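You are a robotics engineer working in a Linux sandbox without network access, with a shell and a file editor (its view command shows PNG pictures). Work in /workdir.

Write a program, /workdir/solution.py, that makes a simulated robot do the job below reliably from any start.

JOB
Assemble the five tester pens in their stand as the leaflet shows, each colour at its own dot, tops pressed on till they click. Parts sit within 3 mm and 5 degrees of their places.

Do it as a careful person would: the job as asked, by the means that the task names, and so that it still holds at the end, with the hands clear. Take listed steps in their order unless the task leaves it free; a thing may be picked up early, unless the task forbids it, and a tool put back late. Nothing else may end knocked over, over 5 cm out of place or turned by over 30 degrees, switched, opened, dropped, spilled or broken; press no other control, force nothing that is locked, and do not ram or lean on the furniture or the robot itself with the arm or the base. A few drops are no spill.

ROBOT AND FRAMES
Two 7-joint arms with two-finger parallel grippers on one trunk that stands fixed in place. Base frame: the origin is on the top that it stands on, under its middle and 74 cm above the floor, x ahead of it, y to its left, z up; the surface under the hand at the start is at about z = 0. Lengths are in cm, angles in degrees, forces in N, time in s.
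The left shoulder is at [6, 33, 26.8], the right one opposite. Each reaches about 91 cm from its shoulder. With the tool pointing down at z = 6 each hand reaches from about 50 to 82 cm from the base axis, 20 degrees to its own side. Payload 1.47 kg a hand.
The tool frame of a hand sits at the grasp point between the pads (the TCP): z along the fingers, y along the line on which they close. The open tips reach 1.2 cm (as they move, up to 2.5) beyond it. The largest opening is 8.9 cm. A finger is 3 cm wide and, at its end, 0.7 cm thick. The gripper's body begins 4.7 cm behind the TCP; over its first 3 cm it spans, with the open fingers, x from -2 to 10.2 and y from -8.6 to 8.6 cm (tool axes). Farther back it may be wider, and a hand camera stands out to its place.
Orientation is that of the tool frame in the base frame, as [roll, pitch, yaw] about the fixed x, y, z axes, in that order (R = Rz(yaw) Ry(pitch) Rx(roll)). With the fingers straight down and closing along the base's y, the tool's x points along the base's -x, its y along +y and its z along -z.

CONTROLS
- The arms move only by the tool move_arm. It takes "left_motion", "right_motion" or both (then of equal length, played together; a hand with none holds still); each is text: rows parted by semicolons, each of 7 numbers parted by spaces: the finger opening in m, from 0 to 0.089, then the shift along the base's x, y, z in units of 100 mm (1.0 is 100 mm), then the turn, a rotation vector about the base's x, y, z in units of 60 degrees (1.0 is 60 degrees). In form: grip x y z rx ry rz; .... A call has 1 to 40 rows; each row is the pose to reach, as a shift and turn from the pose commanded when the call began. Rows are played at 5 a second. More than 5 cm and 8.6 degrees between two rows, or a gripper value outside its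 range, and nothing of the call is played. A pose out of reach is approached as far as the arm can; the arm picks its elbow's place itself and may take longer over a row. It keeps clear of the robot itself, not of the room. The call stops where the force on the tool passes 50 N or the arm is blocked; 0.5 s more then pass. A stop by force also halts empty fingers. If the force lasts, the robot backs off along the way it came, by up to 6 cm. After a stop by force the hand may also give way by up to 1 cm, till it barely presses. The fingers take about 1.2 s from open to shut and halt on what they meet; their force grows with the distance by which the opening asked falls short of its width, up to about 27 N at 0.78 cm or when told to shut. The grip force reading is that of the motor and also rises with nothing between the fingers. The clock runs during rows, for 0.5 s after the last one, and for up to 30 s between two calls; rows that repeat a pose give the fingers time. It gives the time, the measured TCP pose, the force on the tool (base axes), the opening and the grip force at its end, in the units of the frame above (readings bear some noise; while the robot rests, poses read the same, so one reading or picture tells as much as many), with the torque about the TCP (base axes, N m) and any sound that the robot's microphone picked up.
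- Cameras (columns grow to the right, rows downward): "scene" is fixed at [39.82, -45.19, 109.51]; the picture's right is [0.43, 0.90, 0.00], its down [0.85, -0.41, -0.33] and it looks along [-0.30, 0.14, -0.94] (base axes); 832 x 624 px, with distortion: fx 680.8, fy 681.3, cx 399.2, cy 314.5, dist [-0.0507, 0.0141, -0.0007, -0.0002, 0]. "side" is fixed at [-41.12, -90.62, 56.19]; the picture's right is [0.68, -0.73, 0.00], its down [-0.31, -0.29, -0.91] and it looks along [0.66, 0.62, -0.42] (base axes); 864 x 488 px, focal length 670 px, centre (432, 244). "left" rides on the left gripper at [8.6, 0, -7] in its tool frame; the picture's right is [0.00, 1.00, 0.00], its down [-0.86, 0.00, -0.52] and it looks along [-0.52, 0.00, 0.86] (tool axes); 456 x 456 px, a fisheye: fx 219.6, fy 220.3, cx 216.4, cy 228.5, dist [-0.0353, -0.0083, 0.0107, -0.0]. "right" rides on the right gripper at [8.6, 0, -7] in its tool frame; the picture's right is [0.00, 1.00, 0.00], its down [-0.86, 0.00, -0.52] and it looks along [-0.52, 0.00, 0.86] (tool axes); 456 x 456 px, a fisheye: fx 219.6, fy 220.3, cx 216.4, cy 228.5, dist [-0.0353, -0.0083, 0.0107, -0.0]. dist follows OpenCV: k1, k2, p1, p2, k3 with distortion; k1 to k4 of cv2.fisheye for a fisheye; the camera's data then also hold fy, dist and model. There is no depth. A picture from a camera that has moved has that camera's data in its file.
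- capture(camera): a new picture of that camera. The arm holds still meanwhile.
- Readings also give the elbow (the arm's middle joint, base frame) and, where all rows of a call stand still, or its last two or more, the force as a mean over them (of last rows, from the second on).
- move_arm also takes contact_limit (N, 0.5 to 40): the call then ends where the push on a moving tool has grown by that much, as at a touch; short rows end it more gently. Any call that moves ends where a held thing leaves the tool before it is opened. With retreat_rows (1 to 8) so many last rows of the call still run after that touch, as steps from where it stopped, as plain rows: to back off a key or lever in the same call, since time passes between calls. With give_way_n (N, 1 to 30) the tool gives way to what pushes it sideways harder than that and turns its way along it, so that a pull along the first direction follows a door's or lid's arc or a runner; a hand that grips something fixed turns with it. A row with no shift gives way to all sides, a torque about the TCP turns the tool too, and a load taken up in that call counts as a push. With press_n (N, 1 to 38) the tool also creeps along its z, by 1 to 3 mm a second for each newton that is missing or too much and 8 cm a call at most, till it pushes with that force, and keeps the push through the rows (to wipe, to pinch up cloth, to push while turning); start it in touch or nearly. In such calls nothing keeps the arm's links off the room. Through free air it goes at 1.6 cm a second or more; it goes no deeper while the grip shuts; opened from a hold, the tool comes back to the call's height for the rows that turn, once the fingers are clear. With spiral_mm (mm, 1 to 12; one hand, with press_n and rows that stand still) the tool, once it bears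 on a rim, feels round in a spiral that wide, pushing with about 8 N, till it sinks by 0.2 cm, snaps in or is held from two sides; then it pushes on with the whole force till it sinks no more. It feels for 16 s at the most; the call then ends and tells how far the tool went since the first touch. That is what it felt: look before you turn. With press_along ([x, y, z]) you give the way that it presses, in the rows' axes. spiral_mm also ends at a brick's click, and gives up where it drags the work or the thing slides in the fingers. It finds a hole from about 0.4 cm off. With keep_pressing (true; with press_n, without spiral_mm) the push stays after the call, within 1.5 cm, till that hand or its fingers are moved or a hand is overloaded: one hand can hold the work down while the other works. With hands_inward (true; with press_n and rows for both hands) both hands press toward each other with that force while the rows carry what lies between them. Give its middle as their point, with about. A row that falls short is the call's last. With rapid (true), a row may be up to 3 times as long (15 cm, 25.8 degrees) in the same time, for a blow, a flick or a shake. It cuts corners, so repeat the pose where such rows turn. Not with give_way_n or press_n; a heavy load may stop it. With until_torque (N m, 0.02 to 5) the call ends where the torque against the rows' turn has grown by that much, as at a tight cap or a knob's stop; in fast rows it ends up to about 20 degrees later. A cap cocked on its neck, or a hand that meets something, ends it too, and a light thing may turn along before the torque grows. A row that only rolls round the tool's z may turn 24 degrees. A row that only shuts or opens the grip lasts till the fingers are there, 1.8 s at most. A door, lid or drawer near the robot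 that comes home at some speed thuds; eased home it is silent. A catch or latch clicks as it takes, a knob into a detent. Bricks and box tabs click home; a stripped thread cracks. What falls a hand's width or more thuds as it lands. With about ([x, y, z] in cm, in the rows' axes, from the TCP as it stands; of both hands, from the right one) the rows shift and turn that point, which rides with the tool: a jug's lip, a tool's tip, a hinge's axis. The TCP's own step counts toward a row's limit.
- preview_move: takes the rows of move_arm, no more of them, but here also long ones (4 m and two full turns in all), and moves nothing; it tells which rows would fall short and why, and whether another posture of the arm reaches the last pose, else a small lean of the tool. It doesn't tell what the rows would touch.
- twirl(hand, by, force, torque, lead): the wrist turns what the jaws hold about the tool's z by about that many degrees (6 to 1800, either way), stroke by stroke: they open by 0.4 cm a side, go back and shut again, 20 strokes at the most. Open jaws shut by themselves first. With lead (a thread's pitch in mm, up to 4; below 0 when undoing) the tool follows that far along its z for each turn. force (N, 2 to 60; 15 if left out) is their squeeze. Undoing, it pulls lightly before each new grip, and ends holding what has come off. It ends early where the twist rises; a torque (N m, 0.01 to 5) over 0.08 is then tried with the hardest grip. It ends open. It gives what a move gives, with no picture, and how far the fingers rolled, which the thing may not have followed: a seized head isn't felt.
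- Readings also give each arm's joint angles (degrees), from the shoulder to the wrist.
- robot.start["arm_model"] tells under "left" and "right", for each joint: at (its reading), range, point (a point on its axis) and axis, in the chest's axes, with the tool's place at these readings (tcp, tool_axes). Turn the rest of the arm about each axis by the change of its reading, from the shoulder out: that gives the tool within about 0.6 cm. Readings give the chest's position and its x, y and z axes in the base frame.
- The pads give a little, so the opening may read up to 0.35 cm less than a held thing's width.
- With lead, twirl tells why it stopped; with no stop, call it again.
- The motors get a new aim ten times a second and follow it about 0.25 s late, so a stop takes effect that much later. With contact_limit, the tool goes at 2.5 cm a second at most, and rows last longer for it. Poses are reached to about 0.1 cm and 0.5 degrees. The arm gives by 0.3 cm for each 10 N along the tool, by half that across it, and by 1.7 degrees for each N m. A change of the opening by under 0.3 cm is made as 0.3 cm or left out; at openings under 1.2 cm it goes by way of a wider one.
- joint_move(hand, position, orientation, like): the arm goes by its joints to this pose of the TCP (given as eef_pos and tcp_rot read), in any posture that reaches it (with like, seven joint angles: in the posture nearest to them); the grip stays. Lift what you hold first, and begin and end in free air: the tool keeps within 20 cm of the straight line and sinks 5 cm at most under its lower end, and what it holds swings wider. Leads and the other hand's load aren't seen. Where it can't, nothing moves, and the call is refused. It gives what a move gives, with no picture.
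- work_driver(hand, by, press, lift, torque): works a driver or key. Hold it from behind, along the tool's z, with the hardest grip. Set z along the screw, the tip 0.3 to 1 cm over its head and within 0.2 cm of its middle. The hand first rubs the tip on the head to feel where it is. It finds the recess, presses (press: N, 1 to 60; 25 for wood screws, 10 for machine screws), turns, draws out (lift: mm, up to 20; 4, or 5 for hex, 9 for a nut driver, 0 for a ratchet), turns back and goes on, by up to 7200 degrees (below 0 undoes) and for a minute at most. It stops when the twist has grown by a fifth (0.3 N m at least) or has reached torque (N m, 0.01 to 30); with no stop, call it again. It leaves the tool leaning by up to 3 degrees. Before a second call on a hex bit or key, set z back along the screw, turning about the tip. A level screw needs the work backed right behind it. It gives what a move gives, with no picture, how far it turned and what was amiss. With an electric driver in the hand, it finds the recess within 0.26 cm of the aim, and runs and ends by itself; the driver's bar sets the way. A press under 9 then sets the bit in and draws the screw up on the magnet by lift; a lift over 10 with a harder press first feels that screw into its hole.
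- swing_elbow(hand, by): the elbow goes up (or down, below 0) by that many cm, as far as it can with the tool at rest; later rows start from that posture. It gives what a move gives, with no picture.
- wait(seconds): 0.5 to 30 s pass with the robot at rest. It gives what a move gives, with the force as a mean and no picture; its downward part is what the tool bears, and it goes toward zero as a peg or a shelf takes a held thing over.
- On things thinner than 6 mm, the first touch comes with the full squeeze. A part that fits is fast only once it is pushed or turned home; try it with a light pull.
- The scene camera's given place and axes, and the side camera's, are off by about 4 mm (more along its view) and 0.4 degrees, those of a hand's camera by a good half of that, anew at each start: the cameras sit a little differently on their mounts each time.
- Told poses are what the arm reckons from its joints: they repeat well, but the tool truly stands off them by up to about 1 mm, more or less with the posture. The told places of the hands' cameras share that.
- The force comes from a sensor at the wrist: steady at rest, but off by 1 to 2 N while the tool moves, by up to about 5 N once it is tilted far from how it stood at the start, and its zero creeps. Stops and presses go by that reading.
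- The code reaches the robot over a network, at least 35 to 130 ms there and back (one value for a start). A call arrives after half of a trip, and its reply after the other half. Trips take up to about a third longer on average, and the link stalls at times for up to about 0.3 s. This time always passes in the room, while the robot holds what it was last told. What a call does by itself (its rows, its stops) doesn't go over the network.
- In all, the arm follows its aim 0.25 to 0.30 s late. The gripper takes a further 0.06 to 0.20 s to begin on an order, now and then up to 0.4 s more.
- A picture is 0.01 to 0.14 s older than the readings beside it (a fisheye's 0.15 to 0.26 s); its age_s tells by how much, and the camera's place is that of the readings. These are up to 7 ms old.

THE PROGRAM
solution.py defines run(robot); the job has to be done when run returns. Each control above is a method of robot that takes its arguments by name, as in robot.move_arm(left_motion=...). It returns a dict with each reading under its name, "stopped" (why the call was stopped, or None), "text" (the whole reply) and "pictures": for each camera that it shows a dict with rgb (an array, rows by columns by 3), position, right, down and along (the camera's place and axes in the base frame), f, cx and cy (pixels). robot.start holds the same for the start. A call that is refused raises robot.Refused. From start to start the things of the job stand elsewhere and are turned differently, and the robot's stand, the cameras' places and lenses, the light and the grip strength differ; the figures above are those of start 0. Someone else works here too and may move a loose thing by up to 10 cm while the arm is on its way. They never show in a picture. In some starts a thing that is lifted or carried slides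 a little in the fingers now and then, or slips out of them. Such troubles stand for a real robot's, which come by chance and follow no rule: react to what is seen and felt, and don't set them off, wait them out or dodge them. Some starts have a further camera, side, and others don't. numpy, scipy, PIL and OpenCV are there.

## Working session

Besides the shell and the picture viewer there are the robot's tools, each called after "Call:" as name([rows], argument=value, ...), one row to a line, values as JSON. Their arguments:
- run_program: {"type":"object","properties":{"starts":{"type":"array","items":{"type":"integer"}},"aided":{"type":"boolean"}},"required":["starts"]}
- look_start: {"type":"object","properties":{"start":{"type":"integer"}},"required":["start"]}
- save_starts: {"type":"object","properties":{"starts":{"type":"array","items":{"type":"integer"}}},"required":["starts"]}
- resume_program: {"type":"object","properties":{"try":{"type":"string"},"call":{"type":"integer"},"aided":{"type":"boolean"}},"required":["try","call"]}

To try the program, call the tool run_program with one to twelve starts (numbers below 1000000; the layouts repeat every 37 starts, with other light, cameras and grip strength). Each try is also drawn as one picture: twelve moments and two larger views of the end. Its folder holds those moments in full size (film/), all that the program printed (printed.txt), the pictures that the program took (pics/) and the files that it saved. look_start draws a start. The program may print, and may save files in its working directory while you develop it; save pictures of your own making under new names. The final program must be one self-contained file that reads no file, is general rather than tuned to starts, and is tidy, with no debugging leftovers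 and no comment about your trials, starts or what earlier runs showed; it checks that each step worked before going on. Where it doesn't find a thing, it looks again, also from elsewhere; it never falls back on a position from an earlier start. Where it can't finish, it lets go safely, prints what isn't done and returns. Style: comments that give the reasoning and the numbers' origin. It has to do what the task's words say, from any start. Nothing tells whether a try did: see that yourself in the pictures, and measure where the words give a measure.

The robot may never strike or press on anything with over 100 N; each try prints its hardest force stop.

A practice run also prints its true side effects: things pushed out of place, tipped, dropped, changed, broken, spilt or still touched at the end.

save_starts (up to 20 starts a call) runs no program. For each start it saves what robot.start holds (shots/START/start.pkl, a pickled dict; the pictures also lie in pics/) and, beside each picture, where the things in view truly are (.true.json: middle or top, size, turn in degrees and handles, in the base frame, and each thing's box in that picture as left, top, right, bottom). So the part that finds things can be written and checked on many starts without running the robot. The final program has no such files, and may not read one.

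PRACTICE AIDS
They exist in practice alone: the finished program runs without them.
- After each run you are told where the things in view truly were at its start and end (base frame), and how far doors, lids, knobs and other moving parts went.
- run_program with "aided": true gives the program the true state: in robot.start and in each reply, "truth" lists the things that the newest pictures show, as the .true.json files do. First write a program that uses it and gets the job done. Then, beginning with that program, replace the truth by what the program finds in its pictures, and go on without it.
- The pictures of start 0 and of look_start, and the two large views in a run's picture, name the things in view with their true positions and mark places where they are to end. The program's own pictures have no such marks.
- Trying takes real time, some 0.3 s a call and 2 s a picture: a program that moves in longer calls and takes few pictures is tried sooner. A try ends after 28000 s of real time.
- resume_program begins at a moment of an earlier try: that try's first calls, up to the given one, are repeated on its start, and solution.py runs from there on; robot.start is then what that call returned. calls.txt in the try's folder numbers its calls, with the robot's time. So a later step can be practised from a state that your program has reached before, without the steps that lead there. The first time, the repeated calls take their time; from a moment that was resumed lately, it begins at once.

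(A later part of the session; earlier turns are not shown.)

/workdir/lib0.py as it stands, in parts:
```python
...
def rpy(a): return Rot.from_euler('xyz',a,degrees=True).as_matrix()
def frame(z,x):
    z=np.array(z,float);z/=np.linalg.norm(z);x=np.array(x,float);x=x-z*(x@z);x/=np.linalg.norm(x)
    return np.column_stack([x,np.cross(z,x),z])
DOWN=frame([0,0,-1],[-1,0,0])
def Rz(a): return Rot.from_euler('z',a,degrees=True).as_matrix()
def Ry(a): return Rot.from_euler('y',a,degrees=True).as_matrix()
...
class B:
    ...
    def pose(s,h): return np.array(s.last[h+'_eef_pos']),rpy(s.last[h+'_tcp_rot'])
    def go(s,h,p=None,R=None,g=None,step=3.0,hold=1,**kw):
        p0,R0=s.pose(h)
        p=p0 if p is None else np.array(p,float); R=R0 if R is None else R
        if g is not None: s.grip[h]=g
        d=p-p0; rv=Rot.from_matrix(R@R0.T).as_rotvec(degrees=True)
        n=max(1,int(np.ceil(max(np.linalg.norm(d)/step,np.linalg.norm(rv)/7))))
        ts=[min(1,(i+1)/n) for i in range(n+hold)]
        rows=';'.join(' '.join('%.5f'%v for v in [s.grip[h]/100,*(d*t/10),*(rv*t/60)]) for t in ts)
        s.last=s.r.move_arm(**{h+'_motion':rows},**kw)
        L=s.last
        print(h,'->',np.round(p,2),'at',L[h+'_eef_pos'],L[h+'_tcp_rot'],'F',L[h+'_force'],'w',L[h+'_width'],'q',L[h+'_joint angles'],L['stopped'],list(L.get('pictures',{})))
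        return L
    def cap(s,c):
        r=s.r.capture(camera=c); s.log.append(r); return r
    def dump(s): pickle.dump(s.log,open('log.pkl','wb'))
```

```bash
cd /workdir; mkdir -p src; cat > kin0.py <<'E'
import numpy as np, cv2
from scipy.spatial.transform import Rotation as Rot
class Chain:
    def __init__(s,m,chest):
        R=np.eye(3);t=np.zeros(3);P=[];A=[]
        for a,p,q in zip(m['axis'],m['point'],m['at']):
            a=np.array(a)/np.linalg.norm(a);p=np.array(p)
            P.append(R@p+t);A.append(R@a)
            r=Rot.from_rotvec(a*np.radians(-q)).as_matrix()
            t=t+R@(p-r@p);R=R@r
        s.P=np.array(P)+chest;s.A=np.array(A);s.tcp=R@m['tcp']+t+chest;s.R0=Rot.from_matrix(R@np.array(m['tool_axes']).T).as_matrix()
        s.lim=np.array(m['range'])
        s.K=np.array([[[0,-a[2],a[1]],[a[2],0,-a[0]],[-a[1],a[0],0]] for a in s.A])
    def frames(s,q):
        q=np.radians(np.atleast_2d(q));N=len(q)
        R=np.empty((N,8,3,3));t=np.zeros((N,8,3));R[:,0]=np.eye(3)
        for i in range(7):
            r=np.eye(3)+np.sin(q[:,i,None,None])*s.K[i]+(1-np.cos(q[:,i,None,None]))*(s.K[i]@s.K[i])
            R[:,i+1]=R[:,i]@r
            t[:,i+1]=t[:,i]+np.einsum('nij,nj->ni',R[:,i],s.P[i]-r@s.P[i])
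        return R,t
    def fk(s,q):
        R,t=s.frames(q);return R[:,7]@s.tcp+t[:,7],R[:,7]@s.R0
    def ik(s,p,Rt,q,iters=40):
        q=np.array(np.atleast_2d(q),float)
        for _ in range(iters):
            R,t=s.frames(q);pos=R[:,7]@s.tcp+t[:,7]
            e=np.hstack([p-pos,20*Rot.from_matrix(Rt@(R[:,7]@s.R0).transpose(0,2,1)).as_rotvec()])
            a=np.einsum('nkij,kj->nki',R[:,:7],s.A);o=np.einsum('nkij,kj->nki',R[:,:7],s.P)+t[:,:7]
            J=np.concatenate([np.cross(a,pos[:,None]-o),20*a],2)
            d=np.degrees(J@np.linalg.solve(J.transpose(0,2,1)@J+np.eye(6),e[...,None]))[...,0]
            d*=np.minimum(1,25/np.maximum(np.abs(d).max(1),1e-9))[:,None]
            q=np.clip(q+d,s.lim[:,0],s.lim[:,1])
        return q,np.linalg.norm(e,axis=1)
def project(c,P):
    P=np.asarray(P,float)
    X=(P-np.array(c['position']))@np.array([c['right'],c['down'],c['along']]).T
    fy=c.get('fy',c['f']); d=c.get('dist')
    if c.get('model')=='fisheye':
        r=np.hypot(X[...,0],X[...,1]);th=np.arctan2(r,X[...,2]);t2=th*th
        k=th*(1+t2*(d[0]+t2*(d[1]+t2*(d[2]+t2*d[3]))))/np.maximum(r,1e-9)
        x,y=X[...,0]*k,X[...,1]*k
    else:
        x,y=X[...,0]/X[...,2],X[...,1]/X[...,2]
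        if d is not None:
            r2=x*x+y*y;k=1+r2*(d[0]+r2*(d[1]+r2*d[4]))
            x,y=x*k+2*d[2]*x*y+d[3]*(r2+2*x*x),y*k+d[2]*(r2+2*y*y)+2*d[3]*x*y
    return np.stack([c['cx']+c['f']*x,c['cy']+fy*y],-1)
def ortho(c,o,u,v,nu,nv,res):
    a,b=np.meshgrid(np.arange(nu)*res,np.arange(nv)*res)
    uv=project(c,np.array(o)+a[...,None]*np.array(u)+b[...,None]*np.array(v)).astype(np.float32)
    return cv2.remap(np.ascontiguousarray(c['rgb']),uv[...,0],uv[...,1],cv2.INTER_CUBIC)
E
cat > t1.py <<'E'
from kin0 import *
from lib0 import *
np.set_printoptions(precision=1,suppress=True,linewidth=150)
s=pickle.load(open('shots/1/start.pkl','rb'))
C={h:Chain(s['arm_model'][h],np.array(s['chest position'])) for h in('left','right')}
print(C['left'].fk([25.0, -22.7, 2.6, 143.2, -12.0, 42.6, -144.8])[0], C['left'].fk([160.7, -83.5, -85.4, 112.2, -82.4, 91.8, -86.7])[0])
def look(cam,at):
    cam=np.array(cam,float);al=np.array(at,float)-cam;al/=np.linalg.norm(al)
    dn=np.array([0,0,-1.]);dn-=al*(al@dn);dn/=np.linalg.norm(dn)
    z=0.856*al-0.516*dn; x=-0.516*al-0.856*dn
    R=frame(z,x); return cam-R@np.array([8.6,0,-7]),R
for cam,at in (([34,-22,28],[34,0,27]),([36,-8,28],[36,14,15]),([36,-6,28],[36,16,15])):
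  p,R=look(cam,at);print(p,R[:,2])
  c=C['right'];q0=np.random.uniform(c.lim[:,0],c.lim[:,1],(200,7))
  q,e=c.ik(p,R,q0,80);q=q[e<.05];m=np.minimum(q-c.lim[:,0],c.lim[:,1]-q).min(1)
  print(len(q));print(q[np.argsort(-m)[:5]])
E
python3 t1.py
```

```text
[[44. 16. 24.]] [[40.5 -4.5  7.9]]
[ 34.  -11.7  23.8] [0.  0.9 0.5]
83
[[ 122.6  -82.7 -131.4  136.1 -123.1  -61.8    5.5]
 [ 122.1  -83.3 -131.1  136.  -123.7  -61.3    6. ]
 [ 123.6  -81.5 -132.1  136.4 -121.9  -63.1    4.4]
 [ -56.1   81.2   47.7  136.4 -121.7  -63.3    4.1]
 [ -63.    90.    52.7  134.6 -130.9  -55.2   13. ]]
[36.  -0.9 19.5] [0. 1. 0.]
105
[[ -53.1   78.1   59.5  137.3 -115.2  -30.1    8.9]
 [ 135.6  -64.9 -128.1  139.8 -100.   -43.7   -1.5]
 [ 127.   -77.8 -120.7  137.4 -114.8  -30.4    8.5]
 [ -54.2   80.3   60.7  136.6 -119.   -28.2   12.2]
 [ 126.7  -78.5 -120.3  137.2 -115.9  -29.8    9.5]]
[36.   1.1 19.5] [0. 1. 0.]
115
[[ -32.6   56.9   45.5  139.9  -89.3  -53.7   -6. ]
 [ 133.9  -72.3 -123.7  139.2 -100.4  -35.7   -3.1]
 [ -29.2   54.2   42.7  139.8  -87.6  -57.2   -5.9]
 [ -51.5   82.    61.   137.  -112.9  -26.1    5.8]
 [ 145.5  -58.6 -132.9  139.9  -90.4  -51.5   -6. ]]
```

```bash
cd /workdir; cat >> lib0.py <<'E'
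    def jm(s,h,p,R,like=None):
        from_q=np.array(s.last[h+'_joint angles'])
        c=Chain(s.r.start['arm_model'][h],np.array(s.r.start['chest position']))
        if like is None:
            rng=np.random.default_rng(0)
            q,e=c.ik(np.array(p,float),R,np.clip(from_q+rng.normal(0,50,(150,7)),c.lim[:,0],c.lim[:,1]),60);q=q[e<.05]
            m=np.minimum(q-c.lim[:,0],c.lim[:,1]-q).min(1)
            like=q[np.argmin(np.linalg.norm(q-from_q,axis=1)+10*np.maximum(0,20-m))]
        t0=s.last['time_s']
        s.last=L=s.r.joint_move(hand=h,position=[float(v) for v in p],orientation=[float(v) for v in Rot.from_matrix(R).as_euler('xyz',degrees=True)],like=[float(v) for v in like])
        print(h,'jm',np.round(p,2),'at',L[h+'_eef_pos'],L[h+'_tcp_rot'],'like',np.round(like),'q',L[h+'_joint angles'],L['stopped'],'t',round(L['time_s']-t0,1))
        return L
E
cat kin0.py lib0.py > solution.py; cat >> solution.py <<'E'
def run(robot):
    b=B(robot)
    b.go('left',[36,8,30],DOWN)
    b.go('right',[38,-30,38],DOWN)
    b.jm('left',[36,-4,22],frame([0,-1,0],[1,0,0]))
    print(b.last['text'])
    b.jm('right',[36,-9,34],Rz(90)@Ry(10)@DOWN)
    for g in (8.9,3,1.2):
        b.go('left',g=g,hold=6); r=b.cap('right'); r['L']=b.last
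    b.go('left',[36,-4,22],frame([0,-1,0],[0,0,-1]))
    for g in (1.2,0,2.4,4.6,8.9):
        b.go('left',g=g,hold=6); r=b.cap('right'); r['L']=b.last
    r=b.cap('scene'); r['L']=b.last
    r=b.cap('side'); r['L']=b.last
    b.dump()
E
```

```text
(no output)
```

Call:
run_program(starts=[1], aided=true)

```text
start 1: the program ran to its end; ended at 34 s after 23 calls; force stops 0; side effects: none; picture: runs/007_start1/film.png
truly, at the start (base frame, cm): black pen barrel middle [31.9, 17.4, 2.7], turned -90.0 degrees; bare black refill middle [35.5, -26.4, 6.6], turned -90.0 degrees; blue pen barrel middle [31.9, 30.0, 2.7], turned -90.0 degrees; bare blue refill middle [35.5, -38.8, 6.6], turned -90.0 degrees; red pen barrel middle [31.9, 21.6, 2.7], turned -90.0 degrees; bare red refill middle [35.5, -30.4, 6.6], turned -90.0 degrees; green pen barrel middle [31.9, 13.2, 2.7], turned -90.0 degrees; bare green refill middle [35.5, -22.2, 6.6], turned -90.0 degrees; orange pen barrel middle [31.9, 25.8, 2.7], turned -90.0 degrees; bare orange refill middle [35.5, -34.7, 6.6], turned -90.0 degrees; black pen top middle [27.6, -30.5, 3.5], turned -90.0 degrees; blue pen top middle [31.9, -32.9, 1.5], turned 69.0 degrees; red pen top middle [24.6, -39.7, 1.5], turned -24.0 degrees; green pen top middle [27.6, -22.1, 3.5], turned -90.0 degrees; orange pen top middle [27.6, -26.3, 3.5], turned -90.0 degrees; tester pen leaflet middle [57.9, 4.9, 13.3], turned -85.0 degrees
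truly, at the end (base frame, cm): black pen barrel middle [31.9, 17.4, 2.7], turned -90.0 degrees; bare black refill middle [35.5, -26.4, 6.6], turned -90.0 degrees; blue pen barrel middle [31.9, 30.0, 2.7], turned -90.0 degrees; bare blue refill middle [35.5, -38.8, 6.6], turned -90.0 degrees; red pen barrel middle [31.9, 21.6, 2.7], turned -90.0 degrees; bare red refill middle [35.5, -30.4, 6.6], turned -90.0 degrees; green pen barrel middle [31.9, 13.2, 2.7], turned -90.0 degrees; bare green refill middle [35.5, -22.2, 6.6], turned -90.0 degrees; orange pen barrel middle [31.9, 25.8, 2.7], turned -90.0 degrees; bare orange refill middle [35.5, -34.7, 6.6], turned -90.0 degrees; black pen top middle [27.6, -30.5, 3.5], turned -90.0 degrees; blue pen top middle [31.9, -32.9, 1.5], turned 69.0 degrees; red pen top middle [24.6, -39.7, 1.5], turned -24.0 degrees; green pen top middle [27.6, -22.1, 3.5], turned -90.0 degrees; orange pen top middle [27.6, -26.3, 3.5], turned -90.0 degrees; pen tester stand middle [30.8, -4.5, 3.4], turned -90.0 degrees
.  38.] at [37.96, -29.95, 37.99] [-180.0, 0.1, -180.0] F [-0.1, -0.4, 0.3] w 8.89 q [-53.8, -41.7, 36.9, 117.9, 23.8, 96.9, 158.5] None []
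left jm [36 -4 22] at [36.0, -4.01, 22.02] [90.2, 0.1, -0.1] like [ 23.   3.   2. 149. 112.  79. -65.] q [26.0, 3.1, -1.2, 149.4, 112.0, 78.8, -64.6] None t 3.1
time_s: 7.2
left_eef_pos: [36.0, -4.01, 22.02]
left_tcp_rot: [90.2, 0.1, -0.1]
left_force: [-0.3, 0.5, 0.2]
left_moment: [0.02, -0.02, 0.06]
left_width: 8.89
left_grasp_force: 0.1
left_joint angles: [26.0, 3.1, -1.2, 149.4, 112.0, 78.8, -64.6]
left_elbow: [12.23, 30.09, 55.79]
right_eef_pos: [37.97, -29.98, 37.98]
right_tcp_rot: [-180.0, 0.0, -180.0]
right_force: [0.0, -0.3, 0.3]
right_moment: [0.04, 0.0, 0.0]
right_width: 8.89
right_grasp_force: 0.1
right_joint angles: [-53.9, -41.7, 36.9, 117.9, 23.8, 96.9, 158.5]
right_elbow: [-1.09, -17.91, 51.51]
chest position: [-0.02, -0.01, 26.79]
chest axes: [[1.0, 0.0, 0.0], [0.0, 1.0, 0.0], [0.0, 0.0, 1.0]]
right jm [36 -9 34] at [35.96, -8.95, 33.97] [179.8, -10.1, -89.7] like [-29. -29.  57. 111.  14.  90. 112.] q [-29.1, -28.3, 56.6, 110.6, 14.1, 90.2, 112.5] None t 1.7
left -> [36.   -3.98 22.02] at [35.99, -4.0, 22.02] [90.2, 0.0, -0.1] F [-0.3, 0.5, 0.2] w 8.89 q [25.9, 3.1, -1.3, 149.4, 112.0, 78.9, -64.7] None []
left -> [35.99 -4.   22.02] at [35.99, -4.0, 22.01] [90.2, 0.0, -0.1] F [-0.5, 0.6, 0.4] w 2.96 q [25.9, 3.1, -1.3, 149.4, 112.0, 78.9, -64.7] None []
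left -> [35.99 -4.   22.01] at [35.99, -4.0, 22.01] [90.2, 0.0, -0.1] F [-0.5, 0.6, 0.2] w 1.17 q [25.9, 3.1, -1.3, 149.4, 112.0, 78.9, -64.7] None []
left -> [36. -4. 22.] at [35.98, -4.02, 22.02] [-151.4, 89.8, 118.6] F [-0.4, 0.3, 0.0] w 1.17 q [24.3, 2.9, 0.6, 149.6, 112.3, 78.5, 25.4] None []
left -> [35.98 -4.02 22.02] at [35.98, -4.02, 22.02] [-163.8, 89.8, 106.2] F [-0.4, 0.2, 0.1] w 1.17 q [24.3, 2.9, 0.6, 149.6, 112.3, 78.5, 25.3] None []
left -> [35.98 -4.02 22.02] at [35.98, -4.02, 22.02] [-163.8, 89.8, 106.2] F [-0.6, 0.4, 0.2] w 0.0 q [24.3, 2.9, 0.6, 149.6, 112.3, 78.5, 25.3] None []
left -> [35.98 -4.02 22.02] at [35.98, -4.02, 22.01] [-163.8, 89.8, 106.2] F [-0.3, 0.2, 0.1] w 2.39 q [24.3, 2.9, 0.6, 149.6, 112.3, 78.5, 25.3] None []
left -> [35.98 -4.02 22.01] at [35.98, -4.02, 22.02] [-163.8, 89.8, 106.2] F [-0.5, 0.2, -0.1] w 4.6 q [24.3, 2.9, 0.6, 149.6, 112.3, 78.5, 25.3] None []
left -> [35.98 -4.02 22.02] at [35.98, -4.02, 22.01] [-163.7, 89.8, 106.4] F [-0.3, 0.2, 0.0] w 8.84 q [24.3, 3.0, 0.6, 149.6, 112.3, 78.5, 25.3] None []
```

```bash
cd /workdir; cat > t2.py <<'E'
from kin0 import *
from lib0 import *
L=pickle.load(open('runs/007_start1/log.pkl','rb'))
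out=[]
for i,(ax) in ((0,1),(2,1),(3,0),(5,0),(6,0),(7,0)):
    r=L[i];c=r['pictures']['right'];p=np.array(r['L']['left_eef_pos']);R=rpy(r['L']['left_tcp_rot'])
    u=R[:,0] if ax==1 else R[:,1]
    res=0.05
    im=ortho(c,p-u*11-R[:,2]*16,u,R[:,2],440,400,res)
    im=(255*(im/255.)**0.55).astype(np.uint8)[:,:,::-1].copy()
    for k in range(-10,11,2): cv2.line(im,(220+20*k,0),(220+20*k,400),(0,200,200) if k else (0,0,255),1) if k%4==0 else None
    for k in range(-16,4,2): cv2.line(im,(0,320+20*k),(440,320+20*k),(0,200,200) if k else (0,0,255),1)if k%4==0 else None
    out.append(im)
cv2.imwrite('v/a.png',np.vstack([np.hstack(out[:3]),np.hstack(out[3:])]))
cv2.imwrite('v/b.png',np.vstack([L[8]['pictures']['scene']['rgb'][:,:,::-1],L[9]['pictures']['side']['rgb'][:,:832,::-1]]))
E
python3 t2.py
```

```text
(no output)
```

View /workdir/v/a.png

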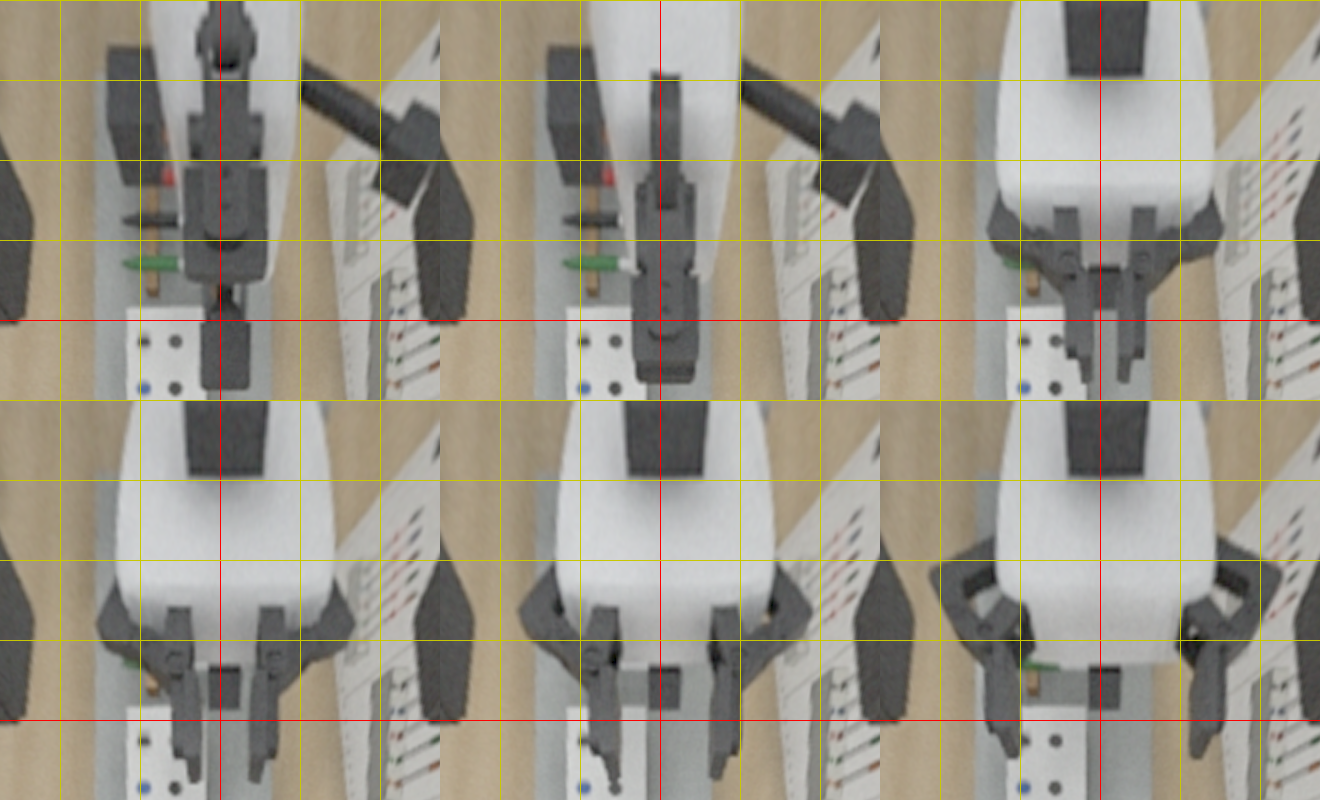

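```bash
cd /workdir; cat > t3.py <<'E'
from kin0 import *
from lib0 import *
# link index, x,y,z rel shoulder at zero config, r
S=[(0,0,0,-24,5.5),(0,0,0,-18,5),(0,0,0,-12,5.2),(1,0,0,-6,5.2),(1,0,0,0,6),(1,0,4,0,5.8),
(2,0,8,0,5.5),(2,0,8,6,5.0),(2,0,4,12,5.2),(2,0,0,17,5.2),(3,1,0,23,5.2),(3,5.25,0,29.3,5.5),(3,5.25,-3,29.3,5.2),
(4,5.25,-7,29.3,5),(4,4.5,-6.5,35,4.8),(4,0,-3,41,5),(4,-2.5,0,46,4.8),(5,-2.5,0,51,4.5),(5,-2.5,3,56,4.2),(5,-2.5,5,63.55,4.5),
(6,-2.5,0,63.55,4.5),(6,-10.1,0,61,4.7),(6,-10.1,0,67,4.7),(7,-10.1,0,72,4.5)]
def draw(s,L,c,mir=False):
    im=c['rgb'][:,:,::-1].copy()
    for h in('left','right'):
        ch=Chain(s['arm_model'][h],np.array(s['chest position']))
        R,t=ch.frames(L[h+'_joint angles'])
        for k,x,y,z,r in S:
            P=R[0,k]@(ch.P[0]+[x,y,z])+t[0,k]
            d=(P-c['position'])@c['along']
            if d<15: continue
            u=project(c,P)
            if abs(u).max()>2000: continue
            cv2.circle(im,tuple(int(v) for v in u),int(c['f']*r/d),[(0,0,0),(255,0,0),(0,160,0),(0,0,255),(255,0,255),(0,160,200),(200,200,0),(0,0,0)][k],1,cv2.LINE_AA)
    return im
if __name__=='__main__':
  o=[]
  for i,cn in((0,'scene'),(18,'scene'),(1,'side'),(3,'side')):
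    s=pickle.load(open(f'shots/{i}/start.pkl','rb'));o.append(draw(s,s,s['pictures'][cn])[:,:832])
  cv2.imwrite('v/a.png',np.vstack([np.hstack(o[:2]),np.hstack(o[2:])]))
E
python3 t3.py
```

```text
(no output)
```

View /workdir/v/a.png

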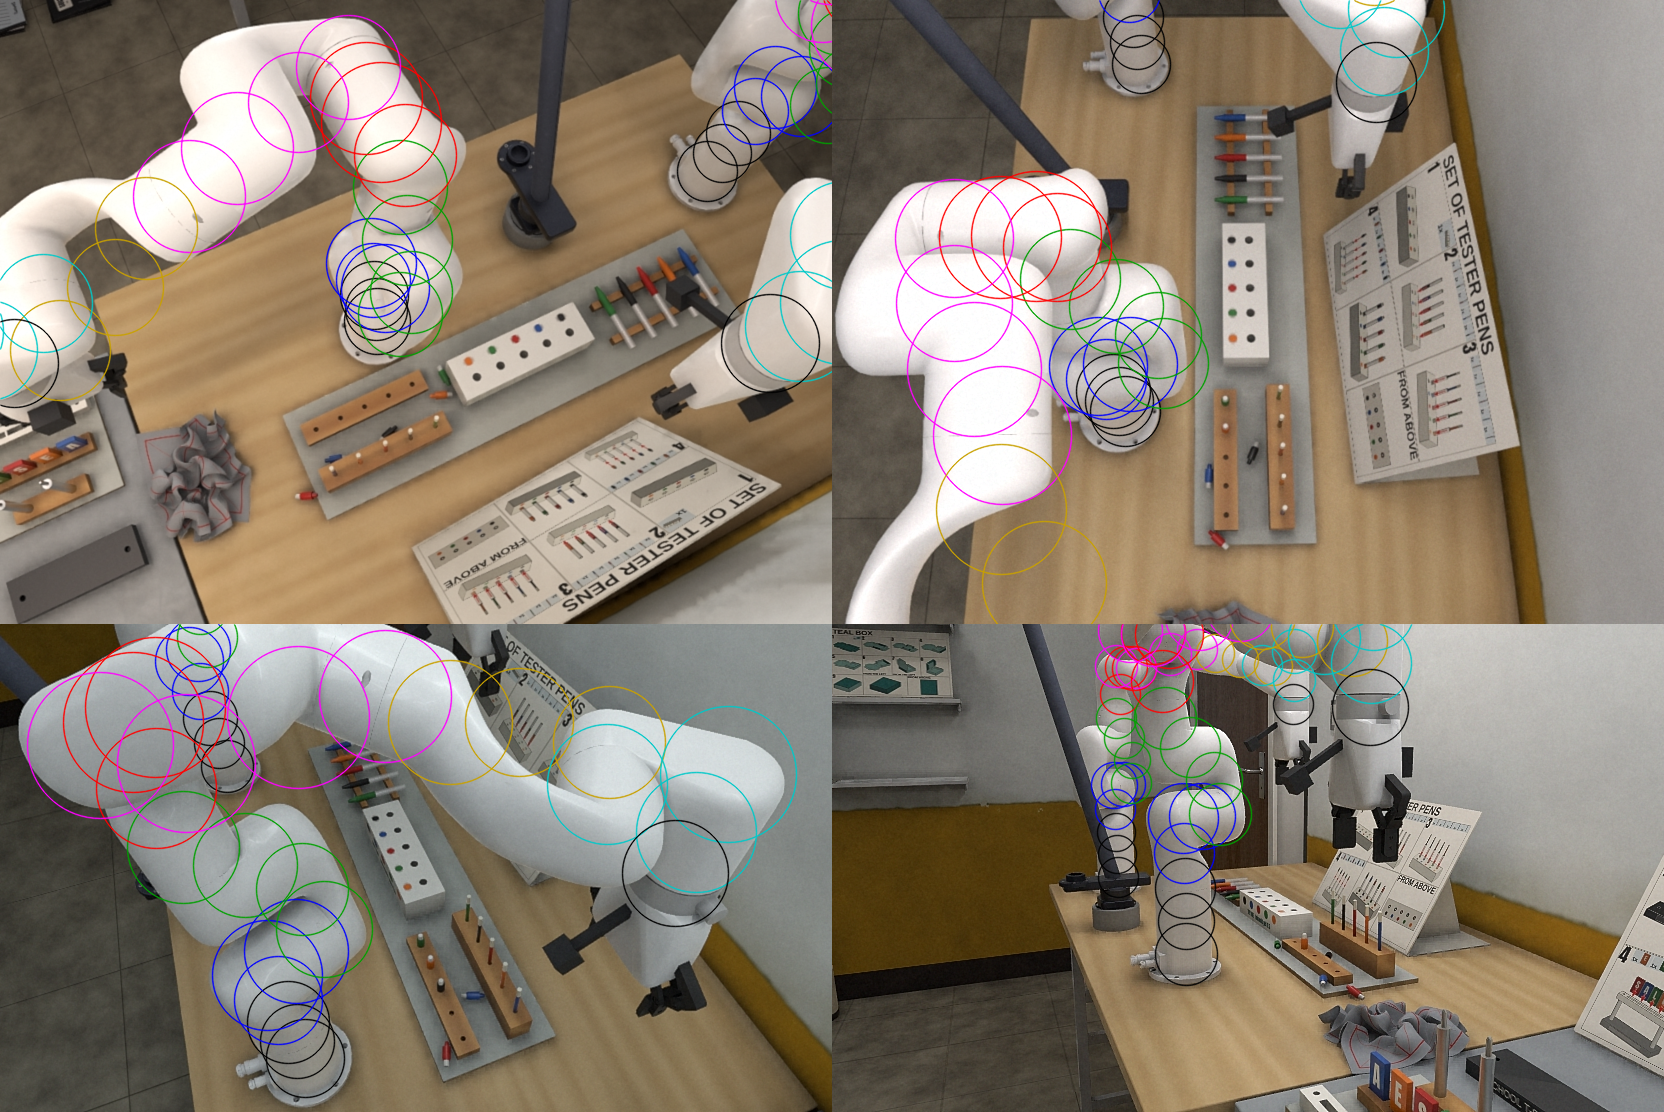

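```bash
cd /workdir; cat > t4.py <<'E'
from kin0 import *
from lib0 import *
L4=pickle.load(open('runs/004_start1/log.pkl','rb'));L5=pickle.load(open('runs/005_start1/log.pkl','rb'))
def pic(l): return list(l['pictures'].values())[0]
def o(c,x0,y0,z,nx,ny,res):
    im=ortho(c,[x0,y0,z],[0,1,0],[1,0,0],int(ny/res),int(nx/res),res)
    im=(255*(im/255.)**0.7).astype(np.uint8)[:,:,::-1].copy()
    for k in range(int(np.ceil(x0)),int(x0+nx)+1):
        y=int(round((k-x0)/res));cv2.line(im,(0,y),(8,y),(0,0,255),1);
        if k%2==0: cv2.putText(im,str(k),(10,y+4),0,.4,(0,0,255),1)
    for k in range(int(np.ceil(y0)),int(y0+ny)+1):
        y=int(round((k-y0)/res));cv2.line(im,(y,0),(y,8),(0,0,255),1)
        if k%2==0: cv2.putText(im,str(k),(y-10,20),0,.4,(0,0,255),1)
    return im
if __name__=='__main__':
  a=o(pic(L4[8]),24,10,2.7,15,24,.03)
  b=o(pic(L4[6]),24,-17,5.9,15,24,.03)
  c=o(pic(L5[8]),22,-43,2.7,15,24,.03)
  d=np.hstack([o(pic(L5[4]),21.6,-42.1,1.55,6,4.8,.012),o(pic(L5[8]),29,-35.3,1.55,6,4.8,.012)])
  cv2.imwrite('v/a.png',np.vstack([np.hstack([a,b]),np.hstack([c,d[:500,:800]])]))
E
python3 t4.py
```

```text
(no output)
```

View /workdir/v/a.png

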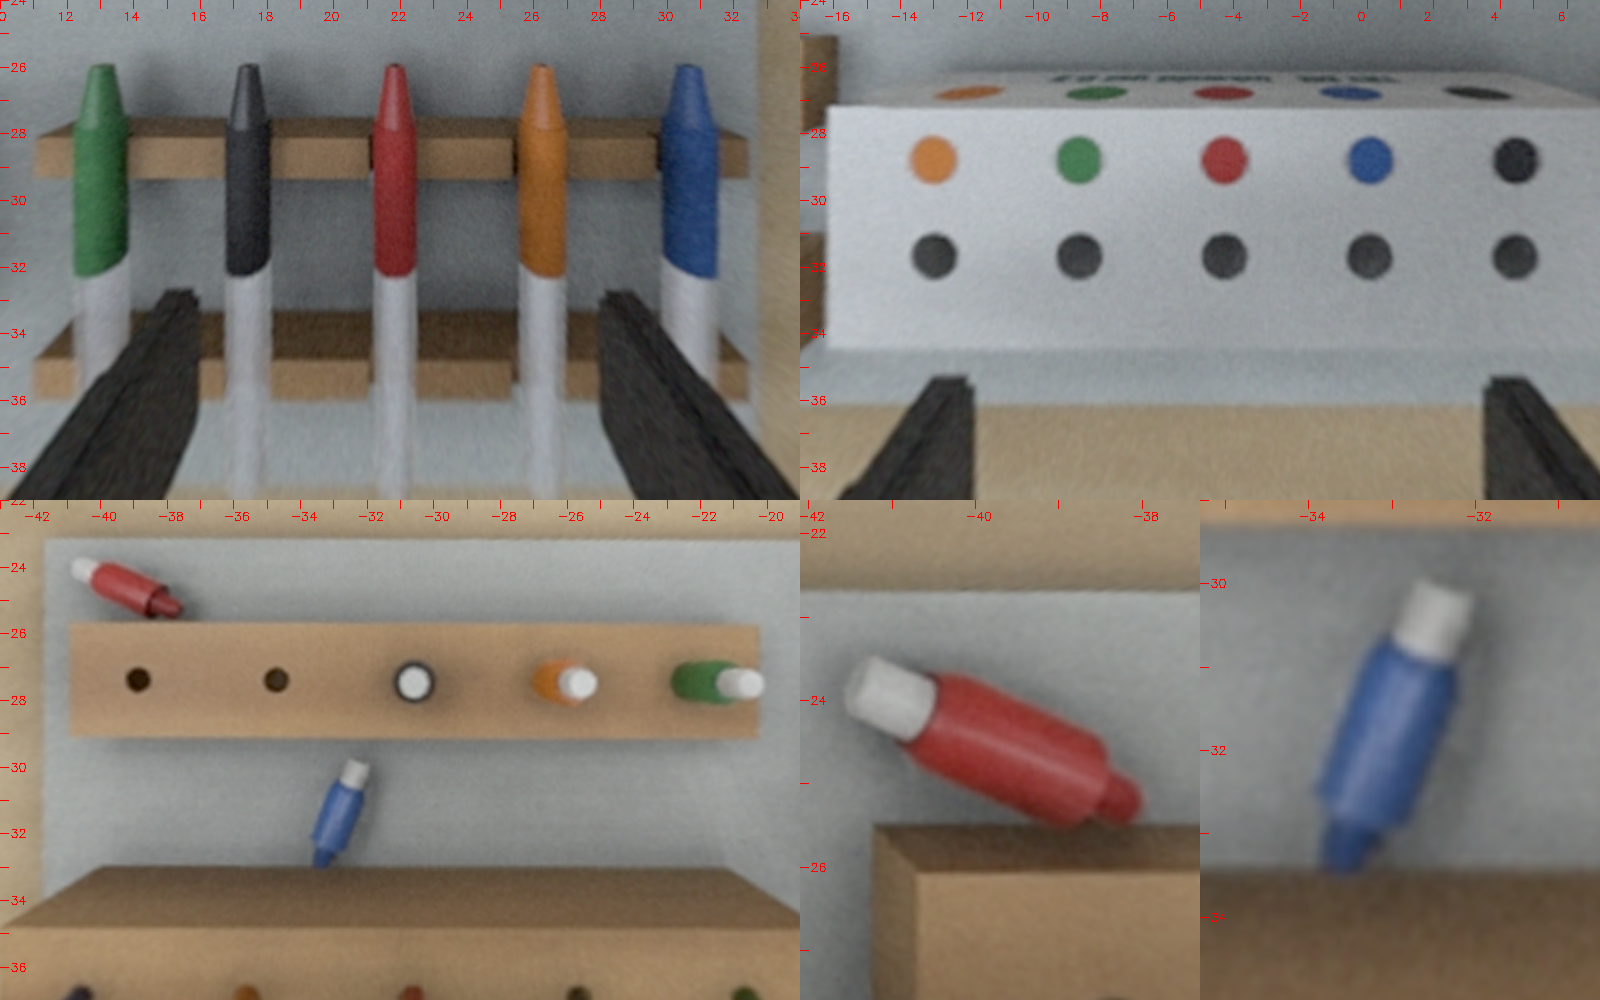

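```bash
cd /workdir; cat >> lib0.py <<'E'
    def tr(s,*names):
        t=s.r.capture(camera='scene').get('truth',[])
        for x in t:
            if any(n in x['name'] for n in names): print('   T',x['name'],x['centre'],x['yaw'],x['tilt'],x['foot_top_z'])
E
sed -i "s/'q',L\[h+'_joint angles'\],L\['stopped'\],list(L.get('pictures',{})))/L['stopped'],[l for l in L['text'].split('\\\\n') if not l.startswith(('left','right','chest','time'))])/" lib0.py
cat kin0.py lib0.py > solution.py; cat >> solution.py <<'E'
def run(robot):
    b=B(robot)
    b.go('left',[36,10,30],DOWN)
    a=40
    Rg=Ry(a)@DOWN   # z leans to -x
    print(Rg)
    for col,y,hy in (('black',17.4,4.0),('blue',30.0,-0.25)):
        corner=np.array([37.3,y,1.5])
        p=corner-Rg@np.array([-1.5,0,2.45])
        b.go('left',g=3)
        b.jm('left',p+[0,0,10],Rg)
        b.go('left',p,Rg,contact_limit=6); b.cap('left')
        b.go('left',p,Rg,g=0.4,hold=4); b.cap('left')
        b.go('left',p+[0,0,14],Rg); b.cap('left');b.tr(col+' pen barrel')
        tip=Rg.T@(np.array([26.0,y,2.7])-p)
        Rp=Rz(-40)@Ry(-90)@Rg
        hole=np.array([31.8,hy,5.9])
        b.jm('left',hole+[0,0,12]-Rp@tip,Rp)
        b.go('left',hole+[0,0,1]-Rp@tip,Rp); b.cap('left');b.tr(col+' pen barrel')
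        b.go('left',hole+[0,0,-5.5]-Rp@tip,Rp,contact_limit=3); b.cap('left');b.tr(col+' pen barrel')
        b.go('left',g=3,hold=4);b.tr(col+' pen barrel')
        b.go('left',b.pose('left')[0]-Rp[:,2]*5+[0,0,3]);b.cap('left');b.tr(col+' pen barrel','stand')
    b.jm('left',[34,25,25],DOWN)
    b.go('right',[35.5,-26.4,22],DOWN,g=2)
    b.go('right',[35.5,-26.4,12.8],DOWN)
    b.go('right',g=0,hold=4)
    b.go('right',[35.5,-26.4,28],DOWN);b.tr('black refill')
    b.go('right',[31.8,4.0,26],DOWN);b.cap('right');b.tr('black')
    b.go('right',[31.8,4.0,16],DOWN,contact_limit=2);b.cap('right');b.tr('black')
    b.go('right',g=2,hold=4);b.cap('right');b.tr('black')
    b.go('right',[31.8,4.0,22],DOWN,g=3);b.cap('right')
    b.go('right',[40.4,4.0,15],DOWN);b.cap('right')
    b.go('right',[31.8,4.0,22],DOWN,g=3)
    b.go('right',[27.6,-30.5,20],DOWN)
    b.go('right',[27.6,-30.5,5.5],DOWN);b.cap('right')
    b.go('right',g=0.4,hold=4)
    b.go('right',[27.6,-30.5,20],DOWN);b.cap('right');b.tr('black')
    b.go('right',[31.8,4.0,20],DOWN);b.cap('right')
    b.go('right',[31.8,4.0,17.6],DOWN);b.cap('right');b.tr('black')
    b.dump()
E
```

```text
(no output)
```

Call:
run_program(starts=[1], aided=true)

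```text
start 1: the program crashed; ended at 15 s after 11 calls; force stops 0; side effects: pen barrel black is still touched; picture: runs/008_start1/film.png
truly, at the start (base frame, cm): black pen barrel middle [31.9, 17.4, 2.7], turned -90.0 degrees; bare black refill middle [35.5, -26.4, 6.6], turned -90.0 degrees; blue pen barrel middle [31.9, 30.0, 2.7], turned -90.0 degrees; bare blue refill middle [35.5, -38.8, 6.6], turned -90.0 degrees; red pen barrel middle [31.9, 21.6, 2.7], turned -90.0 degrees; bare red refill middle [35.5, -30.4, 6.6], turned -90.0 degrees; green pen barrel middle [31.9, 13.2, 2.7], turned -90.0 degrees; bare green refill middle [35.5, -22.2, 6.6], turned -90.0 degrees; orange pen barrel middle [31.9, 25.8, 2.7], turned -90.0 degrees; bare orange refill middle [35.5, -34.7, 6.6], turned -90.0 degrees; black pen top middle [27.6, -30.5, 3.5], turned -90.0 degrees; blue pen top middle [31.9, -32.9, 1.5], turned 69.0 degrees; red pen top middle [24.6, -39.7, 1.5], turned -24.0 degrees; green pen top middle [27.6, -22.1, 3.5], turned -90.0 degrees; orange pen top middle [27.6, -26.3, 3.5], turned -90.0 degrees; tester pen leaflet middle [57.9, 4.9, 13.3], turned -85.0 degrees
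truly, at the end (base frame, cm): black pen barrel middle [31.9, 17.5, 16.6], turned -90.0 degrees; bare black refill middle [35.5, -26.4, 6.6], turned -90.0 degrees; blue pen barrel middle [31.9, 30.0, 2.7], turned -90.0 degrees; bare blue refill middle [35.5, -38.8, 6.6], turned -90.0 degrees; red pen barrel middle [31.9, 21.6, 2.7], turned -90.0 degrees; bare red refill middle [35.5, -30.4, 6.6], turned -90.0 degrees; green pen barrel middle [31.9, 13.2, 2.7], turned -90.0 degrees; bare green refill middle [35.5, -22.2, 6.6], turned -90.0 degrees; orange pen barrel middle [31.9, 25.8, 2.7], turned -90.0 degrees; bare orange refill middle [35.5, -34.7, 6.6], turned -90.0 degrees; black pen top middle [27.5, -30.5, 3.5], turned -90.0 degrees; blue pen top middle [31.9, -32.9, 1.5], turned 69.0 degrees; red pen top middle [24.6, -39.7, 1.5], turned -24.0 degrees; green pen top middle [27.5, -22.1, 3.5], turned -90.0 degrees; orange pen top middle [27.5, -26.3, 3.5], turned -90.0 degrees; tester pen leaflet middle [57.9, 4.9, 13.3], turned -85.0 degrees
left -> [36. 10. 30.] at [35.96, 10.02, 29.95] [-180.0, 0.0, 179.9] F [0.0, 0.1, 0.6] w 8.89 None []
[[-0.76604444  0.         -0.64278761]
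 [ 0.          1.          0.        ]
 [ 0.64278761  0.         -0.76604444]]
left -> [35.96 10.02 29.95] at [35.98, 10.01, 29.95] [-180.0, 0.0, 179.9] F [0.0, 0.2, 0.5] w 2.96 None []
left jm [37.73 17.4  14.34] at [37.78, 17.4, 14.42] [-179.8, -40.0, 179.6] like [ -25.   21.   47.  114.    1.   88. -155.] q [-24.1, 21.0, 46.2, 114.3, 0.8, 88.0, -155.4] None t 2.0
left -> [37.73 17.4   4.34] at [37.68, 17.41, 4.27] [-180.0, -40.1, -179.7] F [0.0, 0.2, 1.1] w 2.96 None []
left -> [37.73 17.4   4.34] at [37.77, 17.36, 4.37] [-180.0, -40.2, 179.9] F [-0.6, -1.2, 1.3] w 1.17 None []
left -> [37.73 17.4  18.34] at [37.67, 17.45, 18.31] [-180.0, -39.8, 179.9] F [-0.6, 0.1, 0.5] w 1.17 None []
   T black pen barrel [31.9, 17.5, 16.6] -90.0 90 [15.9, 17.4]
Traceback (most recent call last):
  File "solution.py", line 115, in run
    b.jm('left',hole+[0,0,12]-Rp@tip,Rp)
    ~~~~^^^^^^^^^^^^^^^^^^^^^^^^^^^^^^^^
  File "solution.py", line 91, in jm
    s.last=L=s.r.joint_move(hand=h,position=[float(v) for v in p],orientation=[float(v) for v in Rot.from_matrix(R).as_euler('xyz',degrees=True)],like=[float(v) for v in like])
             ~~~~~~~~~~~~~~^^^^^^^^^^^^^^^^^^^^^^^^^^^^^^^^^^^^^^^^^^^^^^^^^^^^^^^^^^^^^^^^^^^^^^^^^^^^^^^^^^^^^^^^^^^^^^^^^^^^^^^^^^^^^^^^^^^^^^^^^^^^^^^^^^^^^^^^^^^^^^^^^^^^^
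Refused: it found no way there; nothing moved
```

```bash
cd /workdir; python3 - <<'E'
import re
s=open('t3.py').read()
a=s.index('S=[');b=s.index('def draw')
s=s[:a]+'''S=[(0,0,0,-24,5.5),(0,0,0,-18,4.8),(0,0,0,-12,5.0),(1,0,0,-6,5.2),(1,0,-2.5,0,5.5),(1,0,3,0,5.5),
(2,0,7.5,0,5.2),(2,0,7.5,6,4.8),(2,0,3.5,12,5.2),(2,0,-2,12,5.2),(2,0,0,17,5.0),(3,0,0,22,5.0),(3,5.25,2.5,29.3,5.0),(3,5.25,-2.5,29.3,5.0),
(4,5.25,-7,29.3,4.6),(4,2,-7.5,34,4.2),(4,-2.5,-7,38,4.5),(4,-2.5,0,38,4.8),(4,-2.5,0,44,4.6),(5,-2.5,0,49,4.6),(5,-2.5,-4,54,3.6),(5,-2.5,-7,58.5,3.2),(5,-2.5,-6.5,63.55,4.2),
(6,-2.5,-1,63.55,4.4),(6,-2.5,4,63.55,4.4),(6,-10.1,0,61,4.5),(6,-10.1,0,67,4.3),(7,-10.1,0,72,4.2)]
'''+s[b:]
s=s.replace("((0,'scene'),(18,'scene'),(1,'side'),(3,'side'))","((0,'scene'),(3,'scene'),(1,'side'),(12,'side'))")
open('t3.py','w').write(s)
E
python3 t3.py; python3 - <<'E'
import pickle,cv2,numpy as np
im=cv2.imread('/workdir/v/a.png');cv2.imwrite('/workdir/v/a.png',cv2.resize(im,None,fx=.75,fy=.75,interpolation=cv2.INTER_AREA))
o=[]
for i in (2,6,8,10,13,17,23,27,30,32,34,35):
    s=pickle.load(open(f'/workdir/shots/{i}/start.pkl','rb'))
    im=cv2.resize(s['pictures']['side']['rgb'][:,:,::-1],(432,244),interpolation=cv2.INTER_AREA);cv2.putText(im,str(i),(10,30),0,1,(0,255,255),2);o.append(im)
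cv2.imwrite('/workdir/v/b.png',np.vstack([np.hstack(o[k:k+3]) for k in range(0,12,3)]))
E
```

```text
(no output)
```

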